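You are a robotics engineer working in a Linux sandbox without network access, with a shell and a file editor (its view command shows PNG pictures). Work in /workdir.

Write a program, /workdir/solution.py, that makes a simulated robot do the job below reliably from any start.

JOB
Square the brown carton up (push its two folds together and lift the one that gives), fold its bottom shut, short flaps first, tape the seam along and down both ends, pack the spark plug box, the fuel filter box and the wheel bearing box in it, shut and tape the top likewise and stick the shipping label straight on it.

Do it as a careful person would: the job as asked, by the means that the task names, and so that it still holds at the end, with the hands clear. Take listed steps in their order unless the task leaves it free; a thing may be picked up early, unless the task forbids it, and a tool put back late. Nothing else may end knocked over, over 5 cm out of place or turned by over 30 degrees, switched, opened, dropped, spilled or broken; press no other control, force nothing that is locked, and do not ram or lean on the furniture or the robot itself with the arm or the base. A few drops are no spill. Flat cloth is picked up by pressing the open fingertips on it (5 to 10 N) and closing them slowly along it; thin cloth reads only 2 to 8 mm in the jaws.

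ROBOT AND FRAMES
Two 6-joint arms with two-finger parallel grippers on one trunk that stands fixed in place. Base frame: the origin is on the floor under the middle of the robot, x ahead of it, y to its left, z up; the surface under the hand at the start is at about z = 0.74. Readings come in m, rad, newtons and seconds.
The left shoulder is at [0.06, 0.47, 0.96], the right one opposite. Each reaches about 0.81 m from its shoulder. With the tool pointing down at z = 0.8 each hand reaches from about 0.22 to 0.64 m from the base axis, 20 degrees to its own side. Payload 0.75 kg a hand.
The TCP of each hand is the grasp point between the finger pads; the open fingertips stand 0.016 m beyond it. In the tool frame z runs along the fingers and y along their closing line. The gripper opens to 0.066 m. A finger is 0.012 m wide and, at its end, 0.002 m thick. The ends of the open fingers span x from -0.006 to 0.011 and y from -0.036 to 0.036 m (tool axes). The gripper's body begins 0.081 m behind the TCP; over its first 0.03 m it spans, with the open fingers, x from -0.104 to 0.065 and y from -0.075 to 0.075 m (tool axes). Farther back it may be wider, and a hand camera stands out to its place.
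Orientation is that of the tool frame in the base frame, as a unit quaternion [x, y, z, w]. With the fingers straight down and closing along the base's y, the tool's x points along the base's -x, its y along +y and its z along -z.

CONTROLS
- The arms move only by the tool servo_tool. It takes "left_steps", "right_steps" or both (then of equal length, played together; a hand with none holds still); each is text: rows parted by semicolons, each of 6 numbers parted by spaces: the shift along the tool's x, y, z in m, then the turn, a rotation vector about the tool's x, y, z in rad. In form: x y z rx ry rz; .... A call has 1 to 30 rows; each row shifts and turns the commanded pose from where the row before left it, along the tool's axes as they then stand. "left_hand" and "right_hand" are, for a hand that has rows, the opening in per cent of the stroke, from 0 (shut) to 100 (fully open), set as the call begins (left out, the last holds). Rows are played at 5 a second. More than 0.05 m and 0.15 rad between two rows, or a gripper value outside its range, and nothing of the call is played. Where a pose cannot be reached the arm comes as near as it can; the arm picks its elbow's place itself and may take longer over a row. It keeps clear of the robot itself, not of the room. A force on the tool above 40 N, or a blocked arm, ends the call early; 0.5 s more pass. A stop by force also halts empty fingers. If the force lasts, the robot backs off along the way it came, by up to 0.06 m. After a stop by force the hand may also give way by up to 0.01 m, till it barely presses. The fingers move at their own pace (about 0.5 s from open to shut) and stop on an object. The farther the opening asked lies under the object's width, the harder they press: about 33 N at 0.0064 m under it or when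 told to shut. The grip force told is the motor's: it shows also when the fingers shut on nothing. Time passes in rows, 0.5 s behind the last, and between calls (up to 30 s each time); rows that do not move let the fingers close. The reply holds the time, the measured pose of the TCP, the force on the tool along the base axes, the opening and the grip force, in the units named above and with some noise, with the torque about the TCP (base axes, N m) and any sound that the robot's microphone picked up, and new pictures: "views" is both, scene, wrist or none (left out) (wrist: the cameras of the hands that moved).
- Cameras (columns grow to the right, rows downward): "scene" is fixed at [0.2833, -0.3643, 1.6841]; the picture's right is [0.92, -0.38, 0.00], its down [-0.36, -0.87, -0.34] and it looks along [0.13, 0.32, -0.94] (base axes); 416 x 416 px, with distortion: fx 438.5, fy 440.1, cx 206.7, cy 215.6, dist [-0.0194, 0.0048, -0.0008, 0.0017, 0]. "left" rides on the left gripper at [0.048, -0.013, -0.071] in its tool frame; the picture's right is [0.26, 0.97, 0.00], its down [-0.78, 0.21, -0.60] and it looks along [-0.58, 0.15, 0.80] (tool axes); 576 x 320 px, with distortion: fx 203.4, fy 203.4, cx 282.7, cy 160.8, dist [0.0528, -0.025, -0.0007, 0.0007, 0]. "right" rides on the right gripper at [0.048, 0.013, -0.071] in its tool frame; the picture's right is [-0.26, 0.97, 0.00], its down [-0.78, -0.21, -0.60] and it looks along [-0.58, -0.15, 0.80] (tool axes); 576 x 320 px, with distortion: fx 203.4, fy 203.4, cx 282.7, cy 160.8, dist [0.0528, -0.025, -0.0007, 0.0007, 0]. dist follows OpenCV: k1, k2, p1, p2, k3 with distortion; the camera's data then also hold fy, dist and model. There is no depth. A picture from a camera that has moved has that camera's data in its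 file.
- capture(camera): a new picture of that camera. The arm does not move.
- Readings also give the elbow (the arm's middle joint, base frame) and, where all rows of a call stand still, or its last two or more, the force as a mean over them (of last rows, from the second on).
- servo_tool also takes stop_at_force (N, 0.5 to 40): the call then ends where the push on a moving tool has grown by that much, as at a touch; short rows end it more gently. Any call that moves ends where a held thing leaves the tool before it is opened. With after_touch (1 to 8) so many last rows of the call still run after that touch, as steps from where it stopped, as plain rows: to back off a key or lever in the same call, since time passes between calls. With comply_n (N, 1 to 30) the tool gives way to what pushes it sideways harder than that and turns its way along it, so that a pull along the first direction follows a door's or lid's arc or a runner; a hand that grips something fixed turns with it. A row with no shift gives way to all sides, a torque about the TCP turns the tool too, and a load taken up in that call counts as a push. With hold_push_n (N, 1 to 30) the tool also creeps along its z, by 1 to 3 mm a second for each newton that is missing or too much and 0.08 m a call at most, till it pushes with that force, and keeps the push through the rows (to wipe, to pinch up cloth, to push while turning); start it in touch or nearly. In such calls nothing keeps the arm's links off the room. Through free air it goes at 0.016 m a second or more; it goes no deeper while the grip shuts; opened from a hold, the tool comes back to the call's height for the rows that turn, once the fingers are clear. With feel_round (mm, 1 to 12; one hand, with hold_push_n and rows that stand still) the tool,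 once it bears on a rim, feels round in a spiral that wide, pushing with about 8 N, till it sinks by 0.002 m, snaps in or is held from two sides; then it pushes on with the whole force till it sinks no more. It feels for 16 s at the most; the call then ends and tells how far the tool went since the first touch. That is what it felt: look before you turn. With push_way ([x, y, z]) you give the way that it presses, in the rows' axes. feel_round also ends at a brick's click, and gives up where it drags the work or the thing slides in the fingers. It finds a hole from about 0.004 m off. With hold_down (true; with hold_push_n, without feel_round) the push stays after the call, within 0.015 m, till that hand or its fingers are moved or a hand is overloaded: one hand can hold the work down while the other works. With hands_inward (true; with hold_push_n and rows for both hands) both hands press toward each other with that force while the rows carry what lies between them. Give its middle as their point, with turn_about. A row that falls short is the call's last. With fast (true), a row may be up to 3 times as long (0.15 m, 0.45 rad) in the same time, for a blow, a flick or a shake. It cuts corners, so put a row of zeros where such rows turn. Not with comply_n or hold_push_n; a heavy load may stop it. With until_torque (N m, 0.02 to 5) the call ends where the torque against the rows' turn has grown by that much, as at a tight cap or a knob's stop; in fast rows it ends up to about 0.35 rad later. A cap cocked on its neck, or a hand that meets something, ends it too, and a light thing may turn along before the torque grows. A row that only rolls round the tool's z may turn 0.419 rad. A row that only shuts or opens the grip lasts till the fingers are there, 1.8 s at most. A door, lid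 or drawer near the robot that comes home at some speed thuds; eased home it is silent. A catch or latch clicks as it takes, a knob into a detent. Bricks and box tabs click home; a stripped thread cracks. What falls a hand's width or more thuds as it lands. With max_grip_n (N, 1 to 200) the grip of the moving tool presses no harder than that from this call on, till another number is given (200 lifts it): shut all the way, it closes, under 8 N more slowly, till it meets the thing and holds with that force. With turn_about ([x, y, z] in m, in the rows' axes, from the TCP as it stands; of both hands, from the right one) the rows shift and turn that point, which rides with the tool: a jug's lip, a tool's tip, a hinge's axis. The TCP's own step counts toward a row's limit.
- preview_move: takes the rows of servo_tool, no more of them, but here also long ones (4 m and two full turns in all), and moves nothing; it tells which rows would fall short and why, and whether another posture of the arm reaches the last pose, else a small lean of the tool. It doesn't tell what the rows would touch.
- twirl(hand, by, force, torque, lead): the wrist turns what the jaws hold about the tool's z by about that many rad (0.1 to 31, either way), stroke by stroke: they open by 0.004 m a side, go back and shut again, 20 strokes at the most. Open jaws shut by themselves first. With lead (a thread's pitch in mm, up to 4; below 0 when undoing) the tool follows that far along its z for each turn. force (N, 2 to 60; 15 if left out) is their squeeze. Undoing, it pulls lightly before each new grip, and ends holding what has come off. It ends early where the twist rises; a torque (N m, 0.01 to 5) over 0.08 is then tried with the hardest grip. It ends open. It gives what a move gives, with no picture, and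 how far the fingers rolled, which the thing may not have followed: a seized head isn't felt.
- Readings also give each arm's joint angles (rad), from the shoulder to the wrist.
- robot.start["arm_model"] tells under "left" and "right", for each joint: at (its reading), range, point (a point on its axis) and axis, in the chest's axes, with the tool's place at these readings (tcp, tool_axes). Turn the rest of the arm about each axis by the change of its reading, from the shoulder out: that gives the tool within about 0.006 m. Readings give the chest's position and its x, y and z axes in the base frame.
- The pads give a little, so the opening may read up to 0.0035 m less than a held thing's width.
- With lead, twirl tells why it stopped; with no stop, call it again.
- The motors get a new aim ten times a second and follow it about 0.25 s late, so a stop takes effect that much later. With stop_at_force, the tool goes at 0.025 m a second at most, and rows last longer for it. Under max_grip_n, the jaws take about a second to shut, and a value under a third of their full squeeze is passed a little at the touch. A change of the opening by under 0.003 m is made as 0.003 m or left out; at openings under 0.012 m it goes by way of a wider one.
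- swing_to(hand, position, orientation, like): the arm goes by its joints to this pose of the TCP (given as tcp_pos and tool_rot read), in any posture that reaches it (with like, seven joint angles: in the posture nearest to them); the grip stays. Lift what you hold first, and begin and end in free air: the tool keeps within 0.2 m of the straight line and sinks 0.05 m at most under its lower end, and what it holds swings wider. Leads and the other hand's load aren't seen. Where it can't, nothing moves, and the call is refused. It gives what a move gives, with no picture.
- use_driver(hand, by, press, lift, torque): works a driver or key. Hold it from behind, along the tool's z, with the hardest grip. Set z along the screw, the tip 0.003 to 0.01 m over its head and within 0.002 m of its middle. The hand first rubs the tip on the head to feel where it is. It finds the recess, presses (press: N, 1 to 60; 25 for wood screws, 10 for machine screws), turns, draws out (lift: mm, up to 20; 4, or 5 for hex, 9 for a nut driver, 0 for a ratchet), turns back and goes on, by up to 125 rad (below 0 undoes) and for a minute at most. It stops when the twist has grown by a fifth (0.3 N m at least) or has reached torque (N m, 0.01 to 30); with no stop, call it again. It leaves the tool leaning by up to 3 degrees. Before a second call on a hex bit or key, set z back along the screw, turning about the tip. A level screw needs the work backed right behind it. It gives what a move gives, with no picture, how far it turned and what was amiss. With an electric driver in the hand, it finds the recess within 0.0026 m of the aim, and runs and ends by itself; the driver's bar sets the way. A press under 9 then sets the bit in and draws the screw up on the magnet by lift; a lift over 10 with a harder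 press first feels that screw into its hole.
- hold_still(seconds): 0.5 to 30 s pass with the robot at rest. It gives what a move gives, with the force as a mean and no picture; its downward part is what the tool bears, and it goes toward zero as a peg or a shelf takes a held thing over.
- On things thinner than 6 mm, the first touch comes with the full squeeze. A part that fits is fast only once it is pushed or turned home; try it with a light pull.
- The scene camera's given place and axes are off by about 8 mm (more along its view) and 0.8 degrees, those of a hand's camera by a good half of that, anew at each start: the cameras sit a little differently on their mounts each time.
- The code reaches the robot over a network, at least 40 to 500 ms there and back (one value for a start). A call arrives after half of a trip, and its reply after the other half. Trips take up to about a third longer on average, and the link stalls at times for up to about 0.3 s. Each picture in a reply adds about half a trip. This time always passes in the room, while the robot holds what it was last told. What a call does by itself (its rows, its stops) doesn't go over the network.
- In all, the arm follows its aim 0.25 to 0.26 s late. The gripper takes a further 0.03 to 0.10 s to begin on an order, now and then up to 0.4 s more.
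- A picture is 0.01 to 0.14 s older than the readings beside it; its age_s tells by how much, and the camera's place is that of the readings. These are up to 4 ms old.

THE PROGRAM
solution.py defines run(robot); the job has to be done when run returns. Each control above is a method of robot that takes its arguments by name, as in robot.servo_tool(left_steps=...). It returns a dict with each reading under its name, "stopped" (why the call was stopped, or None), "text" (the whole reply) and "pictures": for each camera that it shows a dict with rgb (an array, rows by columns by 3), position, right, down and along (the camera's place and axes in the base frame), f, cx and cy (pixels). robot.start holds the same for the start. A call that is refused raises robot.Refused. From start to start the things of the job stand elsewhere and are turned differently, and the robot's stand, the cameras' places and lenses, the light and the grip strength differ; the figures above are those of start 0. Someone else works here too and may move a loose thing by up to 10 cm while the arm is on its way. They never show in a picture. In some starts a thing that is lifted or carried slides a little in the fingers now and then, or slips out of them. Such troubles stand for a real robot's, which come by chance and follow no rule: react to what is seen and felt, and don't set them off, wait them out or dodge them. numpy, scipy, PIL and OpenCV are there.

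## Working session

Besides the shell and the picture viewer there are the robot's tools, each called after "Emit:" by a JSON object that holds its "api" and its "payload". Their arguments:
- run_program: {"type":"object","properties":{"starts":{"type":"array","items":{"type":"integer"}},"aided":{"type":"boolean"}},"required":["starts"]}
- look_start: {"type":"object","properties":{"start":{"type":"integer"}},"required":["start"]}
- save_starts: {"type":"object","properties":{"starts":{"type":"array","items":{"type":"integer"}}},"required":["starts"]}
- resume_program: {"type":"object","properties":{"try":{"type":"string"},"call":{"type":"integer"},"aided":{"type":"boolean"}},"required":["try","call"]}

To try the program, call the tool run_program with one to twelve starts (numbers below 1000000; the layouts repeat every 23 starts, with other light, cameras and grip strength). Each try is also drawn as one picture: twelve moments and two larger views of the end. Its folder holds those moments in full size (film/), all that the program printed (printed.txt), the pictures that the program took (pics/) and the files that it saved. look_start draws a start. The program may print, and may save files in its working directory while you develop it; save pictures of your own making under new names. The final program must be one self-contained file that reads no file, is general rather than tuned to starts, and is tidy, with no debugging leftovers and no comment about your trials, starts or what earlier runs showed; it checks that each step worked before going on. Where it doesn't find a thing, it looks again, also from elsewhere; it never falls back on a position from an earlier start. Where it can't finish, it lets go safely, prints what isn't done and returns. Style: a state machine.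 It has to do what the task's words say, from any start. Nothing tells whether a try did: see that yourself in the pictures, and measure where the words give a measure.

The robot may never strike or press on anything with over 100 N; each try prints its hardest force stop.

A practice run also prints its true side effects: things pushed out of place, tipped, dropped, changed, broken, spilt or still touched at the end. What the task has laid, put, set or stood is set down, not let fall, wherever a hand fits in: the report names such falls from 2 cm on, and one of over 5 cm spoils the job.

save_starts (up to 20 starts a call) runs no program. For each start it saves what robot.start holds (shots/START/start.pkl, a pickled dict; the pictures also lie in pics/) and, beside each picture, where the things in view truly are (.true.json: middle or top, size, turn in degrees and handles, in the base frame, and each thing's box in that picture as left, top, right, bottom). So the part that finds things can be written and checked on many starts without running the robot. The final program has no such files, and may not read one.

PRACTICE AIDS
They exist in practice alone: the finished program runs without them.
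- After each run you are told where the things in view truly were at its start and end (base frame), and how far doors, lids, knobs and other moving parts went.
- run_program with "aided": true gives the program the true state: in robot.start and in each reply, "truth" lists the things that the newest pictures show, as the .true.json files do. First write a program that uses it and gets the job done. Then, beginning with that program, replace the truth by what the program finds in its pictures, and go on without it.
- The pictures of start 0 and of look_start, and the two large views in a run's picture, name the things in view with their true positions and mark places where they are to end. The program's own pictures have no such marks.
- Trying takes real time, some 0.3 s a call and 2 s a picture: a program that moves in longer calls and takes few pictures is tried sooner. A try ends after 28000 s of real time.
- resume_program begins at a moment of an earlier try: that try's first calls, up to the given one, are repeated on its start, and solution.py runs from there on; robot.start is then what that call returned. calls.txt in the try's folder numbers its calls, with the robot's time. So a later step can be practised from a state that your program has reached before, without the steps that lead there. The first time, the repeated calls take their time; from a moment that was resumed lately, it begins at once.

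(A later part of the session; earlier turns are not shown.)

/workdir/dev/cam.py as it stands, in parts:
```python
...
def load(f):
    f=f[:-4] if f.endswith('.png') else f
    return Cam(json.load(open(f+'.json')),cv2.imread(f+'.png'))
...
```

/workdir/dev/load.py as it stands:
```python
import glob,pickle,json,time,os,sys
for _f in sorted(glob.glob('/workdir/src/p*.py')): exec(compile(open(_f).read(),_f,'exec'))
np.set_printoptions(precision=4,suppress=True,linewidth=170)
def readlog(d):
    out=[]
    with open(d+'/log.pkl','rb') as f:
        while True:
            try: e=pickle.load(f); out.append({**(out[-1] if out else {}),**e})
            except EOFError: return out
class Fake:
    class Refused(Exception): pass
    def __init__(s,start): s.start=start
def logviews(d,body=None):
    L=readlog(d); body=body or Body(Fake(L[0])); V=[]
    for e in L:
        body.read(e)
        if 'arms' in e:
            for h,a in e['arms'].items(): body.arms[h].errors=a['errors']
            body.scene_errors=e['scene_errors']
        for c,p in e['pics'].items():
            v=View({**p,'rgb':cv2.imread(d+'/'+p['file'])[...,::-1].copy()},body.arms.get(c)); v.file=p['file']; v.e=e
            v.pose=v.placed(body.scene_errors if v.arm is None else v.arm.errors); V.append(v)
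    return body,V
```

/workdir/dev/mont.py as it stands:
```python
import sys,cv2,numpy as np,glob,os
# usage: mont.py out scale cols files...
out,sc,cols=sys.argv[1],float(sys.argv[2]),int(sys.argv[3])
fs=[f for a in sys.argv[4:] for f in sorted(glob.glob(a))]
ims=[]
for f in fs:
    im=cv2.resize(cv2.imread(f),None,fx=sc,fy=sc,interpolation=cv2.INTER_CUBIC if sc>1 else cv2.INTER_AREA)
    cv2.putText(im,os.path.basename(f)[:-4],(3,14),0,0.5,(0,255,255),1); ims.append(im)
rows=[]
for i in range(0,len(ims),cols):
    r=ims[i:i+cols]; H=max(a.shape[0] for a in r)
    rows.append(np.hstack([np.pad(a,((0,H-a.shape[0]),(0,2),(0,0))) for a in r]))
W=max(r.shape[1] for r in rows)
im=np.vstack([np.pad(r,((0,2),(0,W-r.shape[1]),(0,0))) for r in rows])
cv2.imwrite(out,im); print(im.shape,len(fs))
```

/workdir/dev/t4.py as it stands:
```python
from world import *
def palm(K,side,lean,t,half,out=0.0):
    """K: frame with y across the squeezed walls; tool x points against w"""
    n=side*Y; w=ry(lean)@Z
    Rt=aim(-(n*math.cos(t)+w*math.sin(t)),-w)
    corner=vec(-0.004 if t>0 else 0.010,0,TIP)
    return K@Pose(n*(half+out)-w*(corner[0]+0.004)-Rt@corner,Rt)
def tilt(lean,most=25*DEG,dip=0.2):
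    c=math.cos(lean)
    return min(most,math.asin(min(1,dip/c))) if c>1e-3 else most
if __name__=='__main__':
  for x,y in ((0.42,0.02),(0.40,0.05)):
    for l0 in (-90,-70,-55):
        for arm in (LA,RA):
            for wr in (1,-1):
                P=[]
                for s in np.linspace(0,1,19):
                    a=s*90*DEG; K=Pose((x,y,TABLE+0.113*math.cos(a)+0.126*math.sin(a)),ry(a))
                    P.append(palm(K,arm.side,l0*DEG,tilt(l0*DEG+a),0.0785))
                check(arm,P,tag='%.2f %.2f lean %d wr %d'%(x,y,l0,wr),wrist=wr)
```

```bash
cd /workdir && cat runs/055_start20/log.txt | cut -c1-250 | tail -50; python3 dev/mont.py v/a.png 2 2 'runs/055_start20/p0198_scene.png' 'runs/055_start20/p0200_scene.png' 'runs/055_start20/p0202_right.png' 'runs/055_start20/p0205_right.png'; cat dev/steps.py; cat dev/harness.py
```

```text
190 in 0.008 l e[-7, -3, -2] F[-1, -14, -8] w22 r e[-1, -1, 1] F[-2, -3, 17] w66 |  Bb:90 Bt:0 Bw:93 Fb:91 Ft:3 Lb:101 Lt:0 Lw:87 Rb:97 Rt:0 C[0.367, 0.108, 0.866] y-146 t90
     roller [-0.128   0.0004 -0.004 ] gun off [-2.  1.  2.] tq None w 0.0218 []
192 in 0.016 l e[-10, -4, 0] F[-3, -14, -9] w22 r e[-1, -1, 1] F[-2, -2, 16] w66 |  Bb:90 Bt:0 Bw:93 Fb:91 Ft:3 Lb:101 Lt:0 Lw:87 Rb:97 Rt:0 C[0.367, 0.108, 0.866] y-146 t90
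     roller [-0.1253 -0.0002 -0.0041] gun off [-2.  1.  2.] tq None w 0.0218 []
194 in 0.024 l e[-10, -5, 0] F[-4, -14, -10] w22 r e[-1, -1, 1] F[-1, -2, 17] w66 |  Bb:90 Bt:0 Bw:93 Fb:91 Ft:3 Lb:101 Lt:0 Lw:87 Rb:97 Rt:0 C[0.367, 0.108, 0.866] y-146 t90
     roller [-0.119  -0.0006 -0.0041] gun off [-4.  2.  2.] tq None w 0.0223 []
196 in 0.032 l e[-10, -4, -1] F[-3, -15, -7] w23 r e[-1, -1, 2] F[-2, -2, 16] w66 |  Bb:90 Bt:0 Bw:93 Fb:91 Ft:3 Lb:101 Lt:0 Lw:87 Rb:97 Rt:0 C[0.367, 0.108, 0.866] y-146 t90
     roller [-0.1117  0.0005 -0.0054] gun off [-6.  1.  2.] tq None w 0.0228 []
MARK pressed call 196 t 299.7 wall 15
198 up l e[-6, -3, -3] F[-3, -2, -11] w23 r e[-1, -1, 2] F[0, -2, 17] w66 |  Bb:90 Bt:0 Bw:93 Fb:91 Ft:3 Lb:101 Lt:0 Lw:87 Rb:97 Rt:0 C[0.367, 0.108, 0.866] y-146 t90
     roller [-0.1093 -0.0003  0.0343] gun off [-7.  1.  1.] tq None w 0.023 []
MARK up call 198 t 303.0 wall 20
200 away l e[-1, -2, -4] F[0, 0, -12] w22 r e[-1, -1, 2] F[-2, -1, 16] w66 |  Bb:90 Bt:0 Bw:93 Fb:91 Ft:3 Lb:101 Lt:0 Lw:87 Rb:97 Rt:0 C[0.367, 0.108, 0.866] y-146 t90
     roller [-0.142  -0.0015  0.086 ] gun off [-0.  1.  0.] tq None w 0.0218 []
205  l e[-1, -2, 0] F[1, -5, -10] w22 r e[1, -1, 1] F[8, 5, -1] w66 |  Bb:53 Bt:1 Bw:93 Fb:53 Ft:1 Lb:101 Lw:87 Rb:97 Rt:0 Rw:87 C[0.365, 0.103, 0.866] y-146 t90
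(1476, 2308, 3) 4
from geo import *
from t4 import palm,tilt
def short2(K,side,d,h,y,tau,lean,width=STROKE):
    """inner fingertip d inside the hinge and h above it, y toward the other side; lean: toward the middle"""
    R=ry(-side*lean*DEG)@aim(vec(0,-side*math.sin(tau*DEG),-math.cos(tau*DEG)),side*Y)
    inner=-np.sign(R[0,1])*side
    return K@Pose(vec(side*(0.11-d),-side*y,0.0475+h)-R@vec(0.002,inner*(width/2+0.002),TIP),R)
SH=[(-0.03,0.10,0.0,48,20),(-0.028,0.063,0.004,44,20),(-0.008,0.063,0.004,42,20),(0.018,0.058,0.004,36,12),(0.04,0.046,0.002,28,3),(0.05,0.032,0.0,25,0),(0.05,0.026,0.036,25,0),(0.044,0.0,0.04,25,0),(0.033,-0.028,0.04,25,0)]
SF=[(0,0),(0,0),(-2,-2),(-3,-2.5),(-2.5,-2.5),(-1.8,-3),(-1.6,-3),(0,-4),(2.5,-3)]
def level(K,side,d,h,pitch,x=0.0):
    R=aim(vec(0,-side*math.cos(pitch*DEG),-math.sin(pitch*DEG)),-Z)
    return K@Pose(vec(x,side*(0.075-d),0.051+h)-R@vec(0.006,0,TIP),R)
LG=[(-0.03,0.058,12),(-0.004,0.058,12),(0.017,0.056,12),(0.037,0.046,13),(0.052,0.028,14),(0.058,0.008,40)]
if __name__=='__main__':
    K=flat(0.415,0.04,25*DEG,0.866)
    for k in SH+[(0.008,-0.028,0.04,25,0,0.012)]:
        a=max(0,math.degrees(math.atan2(k[0],k[1]))); O=panels(K,(a,a,0,0)); P={s:short2(K,s,*k) for s in (1,-1)}; w=k[5] if len(k)>5 else STROKE
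        print(k,'a %.0f'%a,[(near(O,P[r.side]@BODY),near(O,P[r.side]@finger_points(w)),round(r.room(P[r.side])/DEG)) for r in (LA,RA)],'apart %.0f'%(1000*apart(P[1],P[-1],w,w)))
    for wr in (1,-1):
      for k in LG:
        a=max(0,math.degrees(math.atan2(k[0],k[1]))); O=panels(K,(90,90,a,a)); P={s:level(K,s,*k) for s in (1,-1)}
        print(wr,k,'a %.0f'%a,[(near(O,P[r.side]@BODY),round(r.room(P[r.side],wr)/DEG),(r.ik(P[r.side],wr)[3:]/DEG).round()) for r in (LA,RA)],'apart %.0f'%(1000*apart(P[1],P[-1],bl=wr,br=wr)))
    for arm in (LA,RA):
        P=[]
        for s in np.linspace(0,1,19):
            a=s*90*DEG; k=flat(0.433,0.02,0).toward(K,s); k.p[2]=TABLE+0.113*math.cos(a)+0.126*math.sin(a)
            P.append(palm(k@Pose(R=ry(a)),arm.side,-70*DEG,tilt(-70*DEG+a),0.0785))
        check(arm,P+[P[-1].back(0.04)],wrist=-1)
def arc(a,r): a*=DEG; return r*math.sin(a)-0.0035*math.cos(a), r*math.cos(a)+0.0035*math.sin(a)
def FF(a,r,M=0.22): a*=DEG; return -M/r*math.cos(a),-M/r*math.sin(a)
def touch(R,point,normal,at=0.0):
    """tip (at: place along the closing line) rests on the surface point"""
    m=normal@R
    return Pose(point+normal*(0.006*abs(m[0])+0.001*abs(m[1]))-R@vec(0.004,at,TIP),R)
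def slant(heading,tau,up=-1):
    z=vec(math.cos(heading*DEG)*math.sin(tau*DEG),math.sin(heading*DEG)*math.sin(tau*DEG),-math.cos(tau*DEG))
    return aim(z,up*Z)
def lflap(K,side,x,a,r,tau=50,off=0.0):
    d,h=arc(a,r); n=vec(0,side*math.cos(a*DEG),math.sin(a*DEG))
    return K@touch(slant(-100 if side>0 else 57,tau),vec(x,side*(0.075-d),0.051+h)+off*n,n)
def straddle(K,x,y,width,tau=50,lift=0.0):
    R=slant(57,tau); far=np.sign(R[0,1]); h=unit(np.cross(R[:,1]*far,Z))
    P=touch(turn(h*-lift/0.066)@R,vec(x,y,0.0545+lift*width/0.132),Z)
    return K@P
GUN=np.column_stack([-Z,-X,Y])
def gun_at(K,x,z,lean,y=0.0): return K@Pose((x,y,z),ry(lean*DEG)@GUN)
G0=Pose((0.620,0.290,0.775))
HG=G0.inv()@tip_at(vec(0.442,0.323,0.753),DOWN)
def rolled(G,a,lift=0.0):
    piv=Pose((0,0.113,-0.027)); return (G@piv@Pose(R=rx(-a*DEG))@piv.inv()).shifted(lift*Z)
def cyl(c,r): return np.array([(c[0]+r*math.cos(t),c[1]+r*math.sin(t),z) for t in np.arange(0,6.28,0.2) for z in (-0.027,0,0.027)])
GUNP=np.vstack([cyl((-0.106,0.06),0.053),cyl((0,0),0.012),lattice((-0.295,0.0225,-0.018),(-0.165,0.0435,0.018),0.01)])
HG=G0.inv()@tip_at(vec(0.430,0.323,0.755),DOWN@rz(math.pi))
from load import *
import traceback
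class Proxy:
    def __init__(s,robot,n=0):
        s._r=robot; s.start=robot.start; s.Refused=robot.Refused; s.n=n; s.truth={}; s.t0=time.time(); s.clock=0; s.body=None; s.take(robot.start,'start',{})
    def take(s,r,name,kw):
        s.fresh={t['name']:t for t in r.get('truth') or []}; s.truth.update(s.fresh); s.clock=r.get('clock',s.clock); s.last=r
        e={k:v for k,v in r.items() if k!='pictures'}; e.update(call=name,kw=kw,n=s.n,wall=time.time()-s.t0,pics={})
        if s.body: e['arms']={h:dict(goal=a.goal.copy(),errors=a.errors.copy(),sent=a.sent.p.copy(),sentR=a.sent.R.copy(),push=a.push.copy()) for h,a in s.body.arms.items()}; e['scene_errors']=s.body.scene_errors
        for c,p in (r.get('pictures') or {}).items():
            e['pics'][c]={k:v for k,v in p.items() if k!='rgb'}; fn='p%04d_%s.png'%(s.n,c); e['pics'][c]['file']=fn
            cv2.imwrite(fn,p['rgb'][...,::-1])
        with open('log.pkl','ab') as f: pickle.dump(e,f)
        for line in r.get('text','').split('\n'):
            if not line.startswith(('clock','left','right','chest','pictures','truth','taken')) and line.strip(): say('  #%d %s'%(s.n,line[:200]))
        return r
    def __getattr__(s,name):
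        def f(**kw):
            r=getattr(s._r,name)(**kw); s.n+=1; return s.take(r,name,kw)
        return f
_log=[]
def say(*a):
    if not _log: _log.append(open('log.txt','w'))
    print(*a,file=_log[0],flush=True)
class NS: pass
def begin(robot,ck=None):
    if ck is None:
        px=Proxy(robot); body=Body(px); st=NS()
    else:
        body,st,n=pickle.load(open('/workdir/runs/'+ck+'.pkl','rb')); px=Proxy(robot,n); body.robot=px; body.read(robot.start)
    px.body=body; return body,st
def mark(body,st,name):
    px=body.robot; body.robot=None
    pickle.dump((body,st,px.n),open(name+'.pkl','wb')); body.robot=px; say('MARK',name,'call',px.n,'t',px.clock,'wall %.0f'%(time.time()-px.t0))
def rep(body,tag=''):
    px=body.robot; out=[]
    for a in body.arms.values():
        out.append('%s e%s F%s w%.0f'%(a.name[0],np.round((a.pose.p-a.target.p)*1000).astype(int).tolist(),np.round(a.force).astype(int).tolist(),a.width*1000))
    T=px.fresh; c=''
    for n,t in sorted(T.items()):
        if 'now' in t: w=n.split(); c+=' %s%s:%.0f'%(w[2][0].upper(),w[3][0],t['now'])
    if 'brown carton' in T: t=T['brown carton']; c+=' C%s y%.0f t%s'%(t['centre'],t['yaw'],t['tilt'])
    say('%d %s'%(px.n,tag),*out,'|',c)
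def snap(body,tag='',*cams):
    V=[body.look(c) for c in cams or ['scene']]; rep(body,tag); return V
def guarded(f):
    def run(robot):
        try: f(robot)
        except Exception: say(traceback.format_exc()[-900:])
    return run
def peek(b,arm,eye,tgt,low=0.80,keep=None,pitch=-0.3,go=True):
    """put the arm's camera at eye, looking at tgt (a little above the fingers)"""
    if not hasattr(arm,'seat'): arm.seat=b.look(arm.name).seat
    pts=np.vstack([HAND_BODY,finger_points(arm.width)]); best=[]
    for roll in np.arange(0,360,15)*DEG:
        T=Pose(eye,aim(vec(*tgt)-vec(*eye),vec(1,0.01,0.013))@rz(roll)@rx(pitch))@arm.seat.inv(); P=T@pts
        if P[:,2].min()>low and arm.room(T)>0.1 and (keep is None or keep(P)): best.append((abs(arm.ik(T)-arm.goal).max(),roll,T))
    if not best: say('no peek',eye); return None
    T=min(best,key=lambda x:x[0])[2]
    if go: b.sweep({arm:arm.ik(T)}); b.call('hold_still',seconds=0.5); return b.look(arm.name)
    return T
def cpose(b):
    """true pose of the carton from its walls: x from right wall to left wall, z along the tube (toward the top flaps)"""
    T=b.robot.fresh; g=lambda n:T.get('brown carton '+n)
    return {n:vec(*t['centre']) for n in ('left wall','right wall','back wall') for t in [g(n)] if t},{n:vec(*t['axis']) for n in ('left wall','right wall','back wall') for t in [g(n)] if t}
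```

View /workdir/v/a.png

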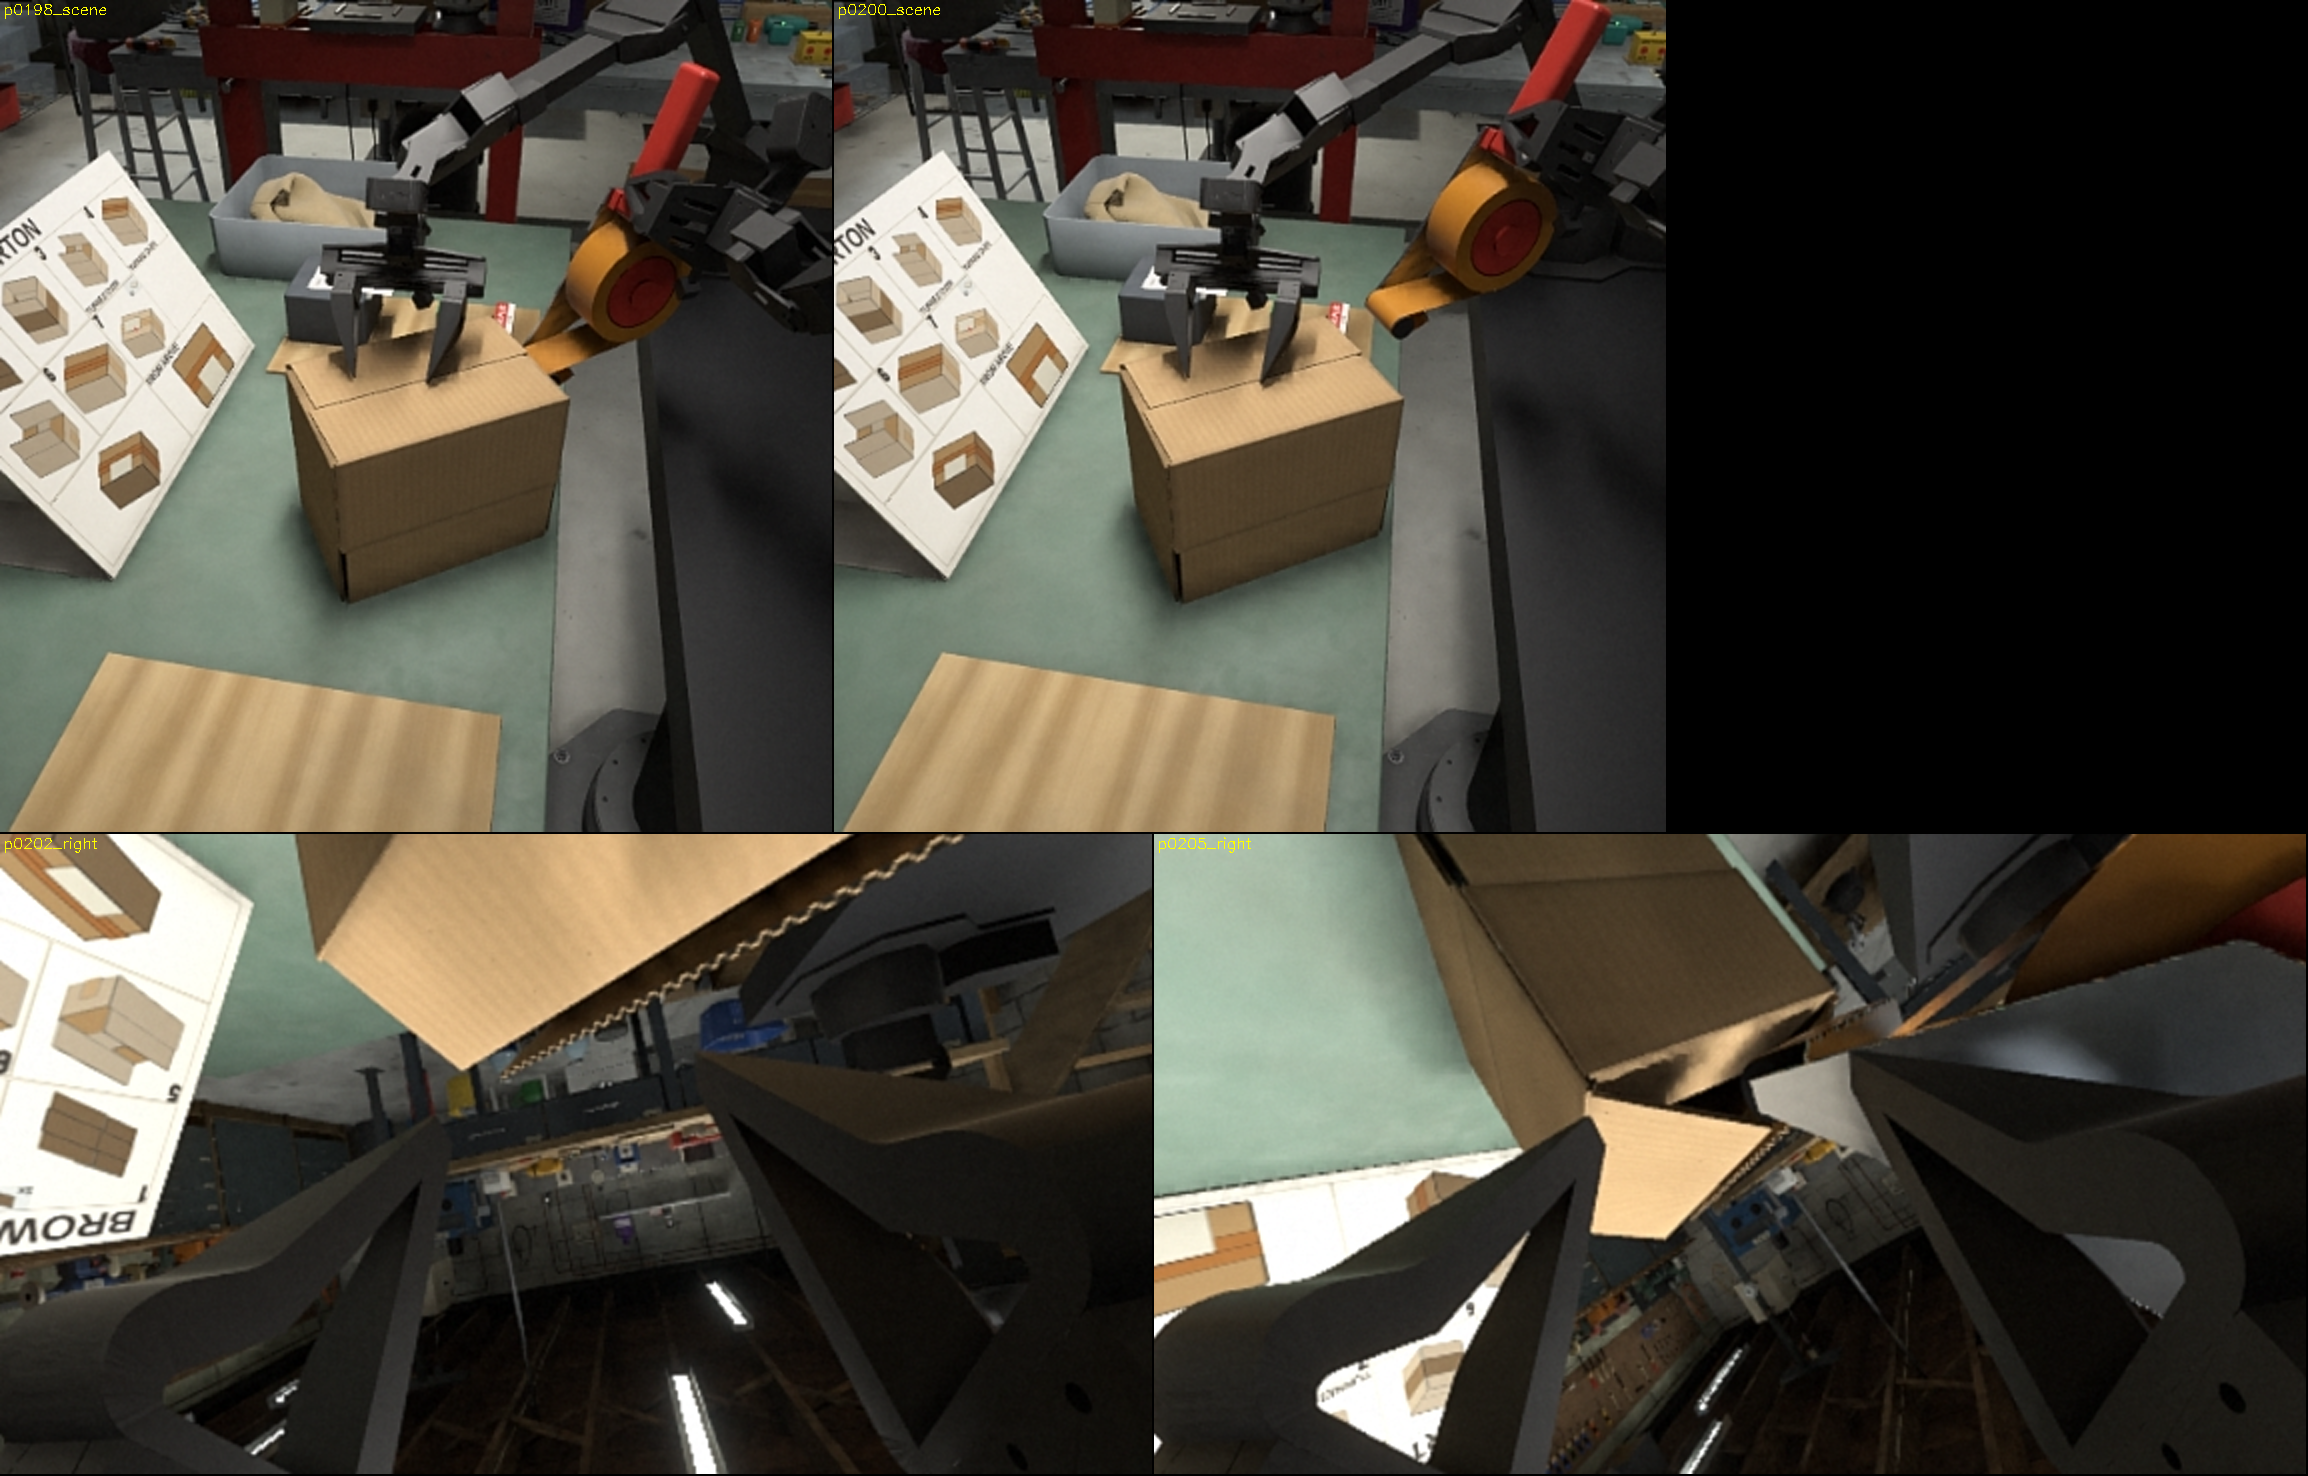

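```bash
cd /workdir && python3 - <<'E'
import json,glob
d=json.load(open(glob.glob('shots/20/pics/*scene.true.json')[0]))
for t in (d if isinstance(d,list) else d.get('things',d)):
    print(str(t)[:330])
E
ls runs | tail -60 | tr '\n' ' '; ls v | head -50 | tr '\n' ' '
python3 - <<'E'
import cv2,numpy as np
a=cv2.imread('/workdir/runs/055_start20/p0200_scene.png')[50:190,250:400]
b=cv2.imread('/workdir/runs/055_start20/p0187_scene.png')[80:220,250:400]
cv2.imwrite('/workdir/v/a.png',cv2.resize(np.hstack([a,b]),None,fx=6,fy=6,interpolation=cv2.INTER_CUBIC))
E
```

```text
{'name': 'brown carton', 'centre': [0.465, 0.105, 0.742], 'size': [0.22, 0.101, 0.004], 'yaw': -90.0, 'tilt': 0, 'foot_top_z': [0.74, 0.743], 'box': [136, 316, 193, 327]}
{'name': 'spark plug box', 'centre': [0.355, -0.325, 0.759], 'size': [0.088, 0.026, 0.026], 'yaw': -90.0, 'tilt': 0, 'foot_top_z': [0.746, 0.772], 'box': [249, 154, 258, 176]}
{'name': 'brown carton inside', 'top': [0.42, 0.105, 0.818], 'size': [0.208, 0.138], 'yaw': -90.0}
{'name': 'fuel filter box', 'centre': [0.43, -0.35, 0.763], 'size': [0.07, 0.036, 0.034], 'yaw': -90.0, 'tilt': 0, 'foot_top_z': [0.746, 0.78], 'box': [218, 144, 232, 167]}
{'name': 'wheel bearing box', 'centre': [0.435, -0.24, 0.758], 'size': [0.048, 0.048, 0.024], 'yaw': -90.0, 'tilt': 0, 'foot_top_z': [0.746, 0.77], 'box': [208, 169, 228, 187]}
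{'name': 'shipping label', 'centre': [0.56, -0.315, 0.821], 'size': [0.076, 0.114, 0.0], 'yaw': -90.0, 'tilt': 0, 'foot_top_z': [0.82, 0.822], 'box': [154, 130, 201, 148]}
{'name': 'spares board', 'centre': [0.48, -0.295, 0.743], 'size': [0.22, 0.35, 0.006], 'yaw': -90.0, 'tilt': 0, 'foot_top_z': [0.74, 0.746], 'box': [133, 148, 270, 200]}
{'name': 'label feeder', 'centre': [0.586, -0.315, 0.783], 'size': [0.12, 0.118, 0.075], 'yaw': -90.0, 'tilt': 0, 'foot_top_z': [0.746, 0.821], 'box': [142, 127, 193, 175]}
{'name': 'brown carton left bottom flap', 'centre': [0.38, 0.14, 0.748], 'handles': [[0.35, 0.116, 0.749]], 'moves': 'turns', 'axis': [0.0, -1.0, 0.03], 'pivot': [0.418, 0.14, 0.748], 'now': 0.0, 'shut_open': [90.0, 0.0], 'box': [190, 263, 241, 330]}
{'name': 'brown carton front bottom flap', 'centre': [0.376, 0.105, 0.742], 'handles': [[0.346, 0.141, 0.742]], 'moves': 'turns', 'axis': [0.0, 1.0, 0.0], 'pivot': [0.414, 0.105, 0.742], 'now': 0.0, 'shut_open': [90.0, 0.0], 'box': [193, 251, 246, 332]}
{'name': 'brown carton left wall', 'centre': [0.465, 0.14, 0.748], 'moves': 'turns', 'axis': [-1.0, 0.0, 0.0], 'pivot': [0.465, 0.065, 0.749], 'now': 2.0, 'shut_open': [90.0, 0.0], 'box': [138, 257, 204, 326]}
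{'name': 'brown carton back bottom flap', 'centre': [0.376, -0.045, 0.751], 'handles': [[0.346, -0.081, 0.751]], 'moves': 'turns', 'axis': [0.0, -1.0, 0.0], 'pivot': [0.414, -0.045, 0.751], 'now': 0.0, 'shut_open': [90.0, 0.0], 'box': [207, 201, 252, 267]}
{'name': 'brown carton back wall', 'centre': [0.465, -0.045, 0.751], 'moves': 'turns', 'axis': [-1.0, 0.0, 0.0], 'pivot': [0.465, -0.155, 0.749], 'now': 178.0, 'shut_open': [90.0, 0.0], 'box': [158, 195, 222, 263]}
{'name': 'brown carton right bottom flap', 'centre': [0.38, -0.08, 0.744], 'handles': [[0.35, -0.056, 0.744]], 'moves': 'turns', 'axis': [0.0, 1.0, -0.03], 'pivot': [0.418, -0.08, 0.744], 'now': -0.0, 'shut_open': [90.0, 0.0]}
{'name': 'brown carton left top flap', 'centre': [0.55, 0.14, 0.748], 'handles': [[0.58, 0.14, 0.748]], 'moves': 'turns', 'axis': [0.0, 1.0, -0.03], 'pivot': [0.512, 0.14, 0.748], 'now': 0.0, 'shut_open': [90.0, 0.0], 'box': [99, 253, 160, 316]}
{'name': 'brown carton front top flap', 'centre': [0.554, 0.105, 0.742], 'handles': [[0.584, 0.105, 0.742]], 'moves': 'turns', 'axis': [0.0, -1.0, 0.0], 'pivot': [0.516, 0.105, 0.742], 'now': 0.0, 'shut_open': [90.0, 0.0], 'box': [98, 252, 158, 317]}
003_start20 004_start20 005_start21 005_start22 006_start20 006_start21 007_start20 007_start21 008_start20 009_start20 010_start20 011_start20 012_start20 013_start20 014_start20 015_start20 016_start20 017_start20 018_start20 019_start20 020_start20 021_start20 022_start20 023_start20 024_start20 025_start20 026_start20 027_start20 028_start20 029_start20 030_start20 031_start20 032_start20 033_start20 034_start20 035_start20 036_start20 037_start20 038_start20 039_start20 040_start20 041_start20 042_start20 043_start20 044_start20 045_start20 046_start20 047_start20 048_start20 049_start20 050_start20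 051_start20 052_start20 053_start20 054_start21 055_start20 a.png b.png c.png free.png 
```

View /workdir/v/a.png

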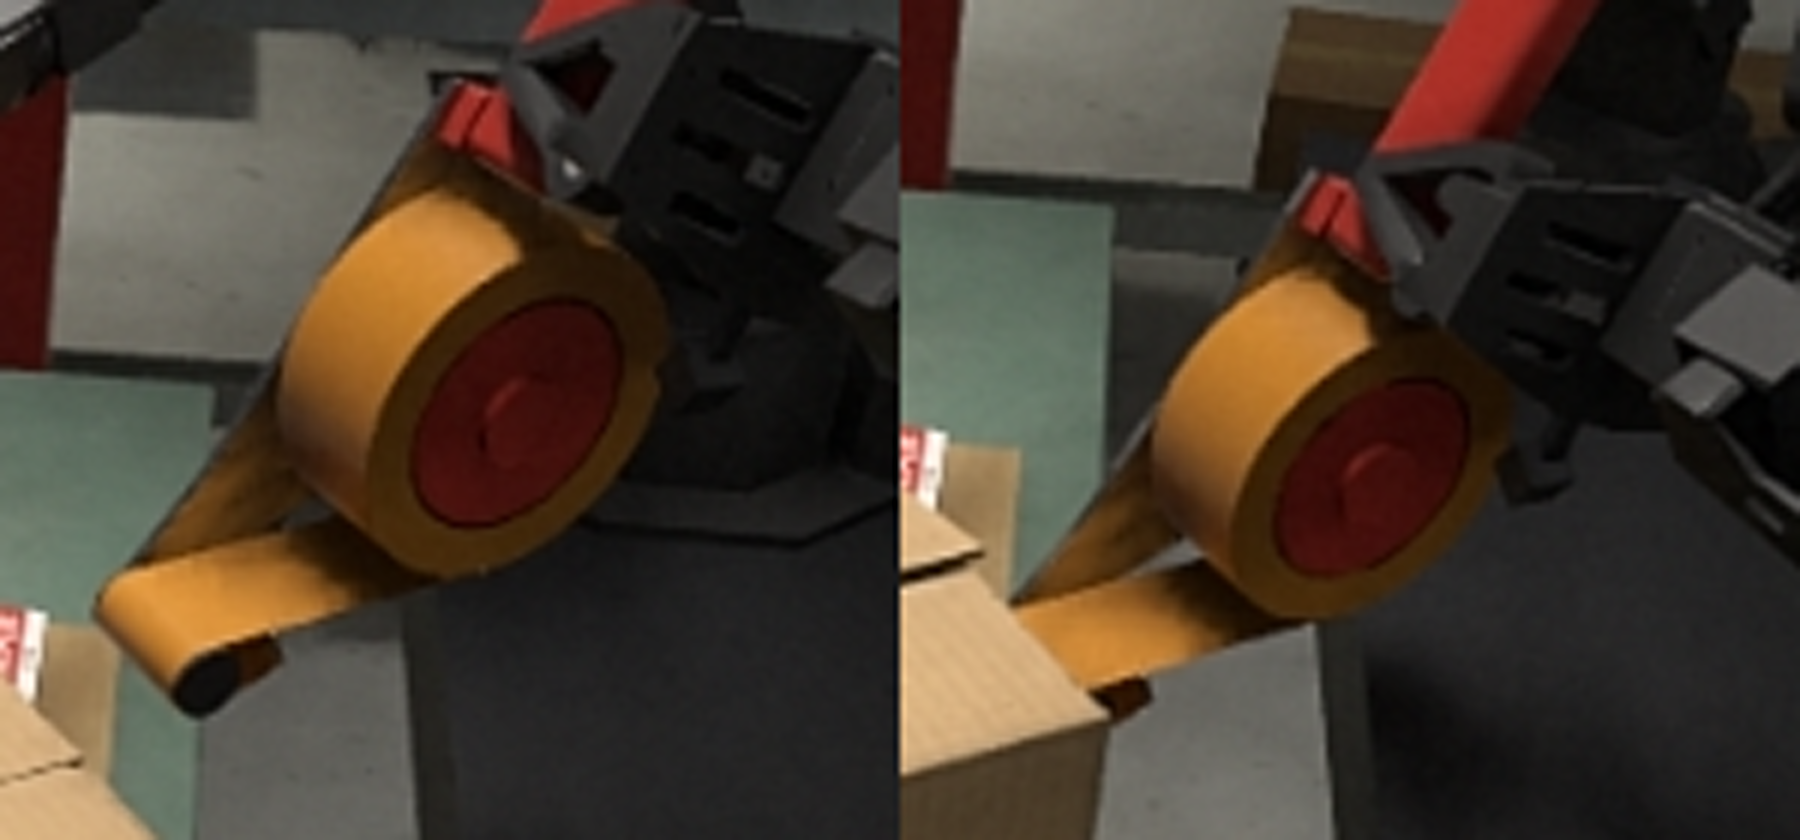

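```bash
cd /workdir && for r in 003 004 005_start21 006_start21 022 023 024 025 026 027 028 052; do d=$(ls -d runs/${r}* | head -1); echo $d $(ls $d/pics | grep -v json | tr '\n' ' ' | cut -c1-260); done; cat dev/mont.py; python3 - <<'E'
import json,glob
d=json.load(open(glob.glob('/workdir/shots/21/pics/*scene.true.json')[0]))
for t in (d if isinstance(d,list) else d.get('things',d)):
    if 'carton' not in t['name']: print(str(t)[:330])
E
```

```text
runs/003_start20 000_left.png 000_right.png 000_scene.png
runs/004_start20 000_left.png 000_right.png 000_scene.png 007_left.png 007_scene.png 008_left.png 010_left.png 015_left.png 018_left.png 021_right.png 021_scene.png 022_right.png
runs/005_start21 000_left.png 000_right.png 000_scene.png 003_left.png 006_left.png 008_left.png 010_left.png 013_left.png 015_left.png 017_left.png 020_left.png 022_left.png 023_scene.png 025_left.png 027_left.png 030_left.png 032_left.png 034_left.png 037_left.png 039_left.p
runs/006_start21 000_left.png 000_right.png 000_scene.png 003_scene.png 007_left.png 008_right.png 012_left.png 013_right.png 016_left.png 017_right.png 021_left.png 022_right.png 026_left.png 027_right.png 031_left.png 032_right.png 036_left.png 037_right.png 041_left.png 042
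runs/022_start20 139_scene.png 147_left.png 148_right.png 149_scene.png
runs/023_start20 061_left.png 065_left.png 066_scene.png 068_left.png 069_scene.png 072_left.png 073_scene.png
runs/024_start20 075_scene.png 085_right.png 086_scene.png 089_right.png 092_right.png 094_right.png 096_right.png 097_scene.png 099_right.png 100_scene.png
runs/025_start20 103_scene.png 107_right.png 111_right.png 116_right.png 121_right.png
runs/026_start20 104_scene.png 107_right.png 111_right.png 117_right.png 121_right.png 127_right.png
runs/027_start20 107_scene.png 116_scene.png
runs/028_start20 126_scene.png 135_scene.png 137_scene.png 139_scene.png 143_scene.png 148_scene.png 150_scene.png 152_scene.png 154_scene.png
runs/052_start20 204_right.png 211_left.png 212_scene.png 215_left.png 216_scene.png 218_left.png 219_scene.png 221_left.png 223_left.png 224_scene.png
import sys,cv2,numpy as np,glob,os
# usage: mont.py out scale cols files...
out,sc,cols=sys.argv[1],float(sys.argv[2]),int(sys.argv[3])
fs=[f for a in sys.argv[4:] for f in sorted(glob.glob(a))]
ims=[]
for f in fs:
    im=cv2.resize(cv2.imread(f),None,fx=sc,fy=sc,interpolation=cv2.INTER_CUBIC if sc>1 else cv2.INTER_AREA)
    cv2.putText(im,os.path.basename(f)[:-4],(3,14),0,0.5,(0,255,255),1); ims.append(im)
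rows=[]
for i in range(0,len(ims),cols):
    r=ims[i:i+cols]; H=max(a.shape[0] for a in r)
    rows.append(np.hstack([np.pad(a,((0,H-a.shape[0]),(0,2),(0,0))) for a in r]))
W=max(r.shape[1] for r in rows)
im=np.vstack([np.pad(r,((0,2),(0,W-r.shape[1]),(0,0))) for r in rows])
cv2.imwrite(out,im); print(im.shape,len(fs))
{'name': 'spark plug box', 'centre': [0.355, -0.325, 0.759], 'size': [0.088, 0.026, 0.026], 'yaw': -90.0, 'tilt': 0, 'foot_top_z': [0.746, 0.772], 'box': [238, 323, 271, 364]}
{'name': 'fuel filter box', 'centre': [0.43, -0.35, 0.763], 'size': [0.07, 0.036, 0.034], 'yaw': -90.0, 'tilt': 0, 'foot_top_z': [0.746, 0.78], 'box': [273, 317, 306, 353]}
{'name': 'wheel bearing box', 'centre': [0.435, -0.24, 0.758], 'size': [0.048, 0.048, 0.024], 'yaw': -90.0, 'tilt': 0, 'foot_top_z': [0.746, 0.77], 'box': [248, 276, 278, 306]}
{'name': 'shipping label', 'centre': [0.56, -0.315, 0.821], 'size': [0.076, 0.114, 0.0], 'yaw': -90.0, 'tilt': 0, 'foot_top_z': [0.82, 0.822], 'box': [324, 259, 366, 311]}
{'name': 'label feeder', 'centre': [0.586, -0.315, 0.783], 'size': [0.12, 0.118, 0.075], 'yaw': -90.0, 'tilt': 0, 'foot_top_z': [0.746, 0.821], 'box': [302, 244, 379, 314]}
{'name': 'spares board', 'centre': [0.48, -0.295, 0.743], 'size': [0.22, 0.35, 0.006], 'yaw': -90.0, 'tilt': 0, 'foot_top_z': [0.74, 0.746], 'box': [203, 222, 375, 386]}
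```

```bash
cd /workdir && python3 dev/mont.py v/a.png 0.62 4 'runs/005_start21/pics/0[0-6]*_left.png' 'runs/004_start20/pics/0[012]*_left.png' 'runs/052_start20/pics/*.png'
```

```text
(2580, 1436, 3) 45
```

View /workdir/v/a.png

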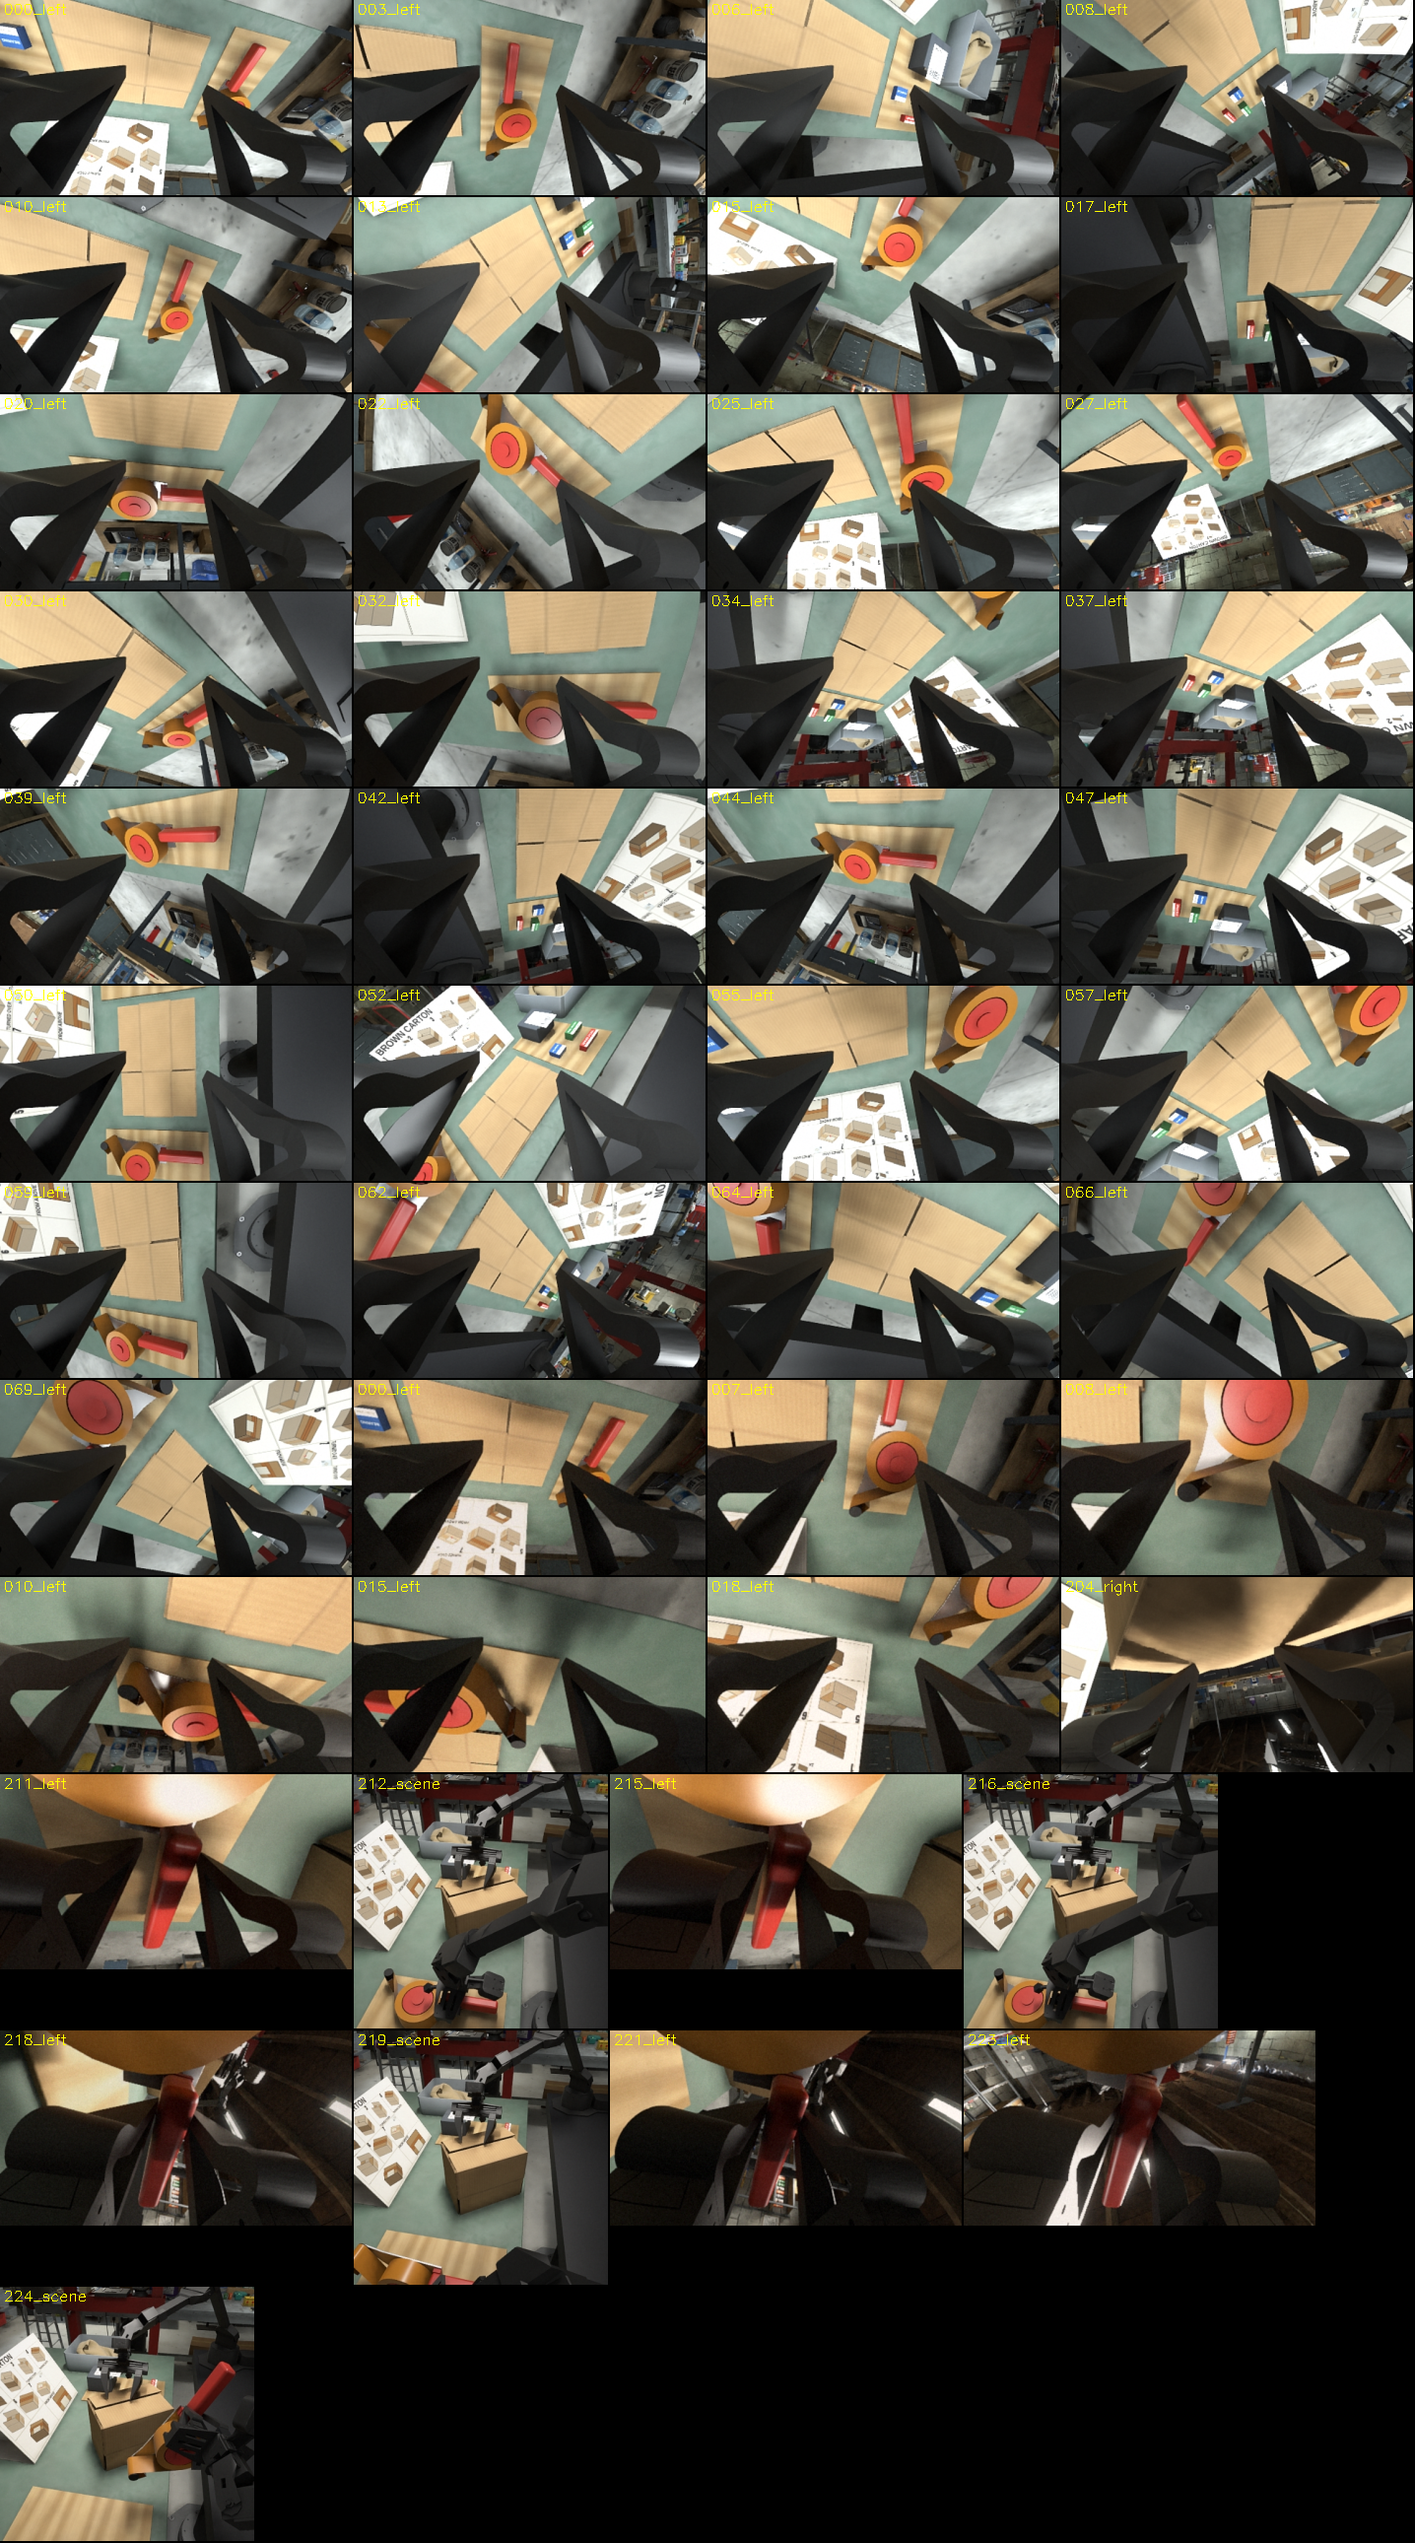

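```bash
cd /workdir && python3 - <<'E'
import cv2,numpy as np
def c(f,x,y):
    a=cv2.imread(f).astype(np.float32)/255
    a=a[y-60:y+60,x-70:x+70]**0.55
    return cv2.resize((a*255).astype(np.uint8),None,fx=4,fy=4,interpolation=cv2.INTER_CUBIC)
R='/workdir/runs/'
A=[c(R+'004_start20/pics/008_left.png',230,150),c(R+'004_start20/pics/010_left.png',245,170),c(R+'004_start20/pics/015_left.png',235,210),c(R+'005_start21/pics/032_left.png',260,190),c(R+'004_start20/pics/018_left.png',420,80),c(R+'005_start21/pics/057_left.png',490,100)]
cv2.imwrite('/workdir/v/a.png',np.vstack([np.hstack(A[:3]),np.hstack(A[3:])]))
E
```

```text
(no output)
```

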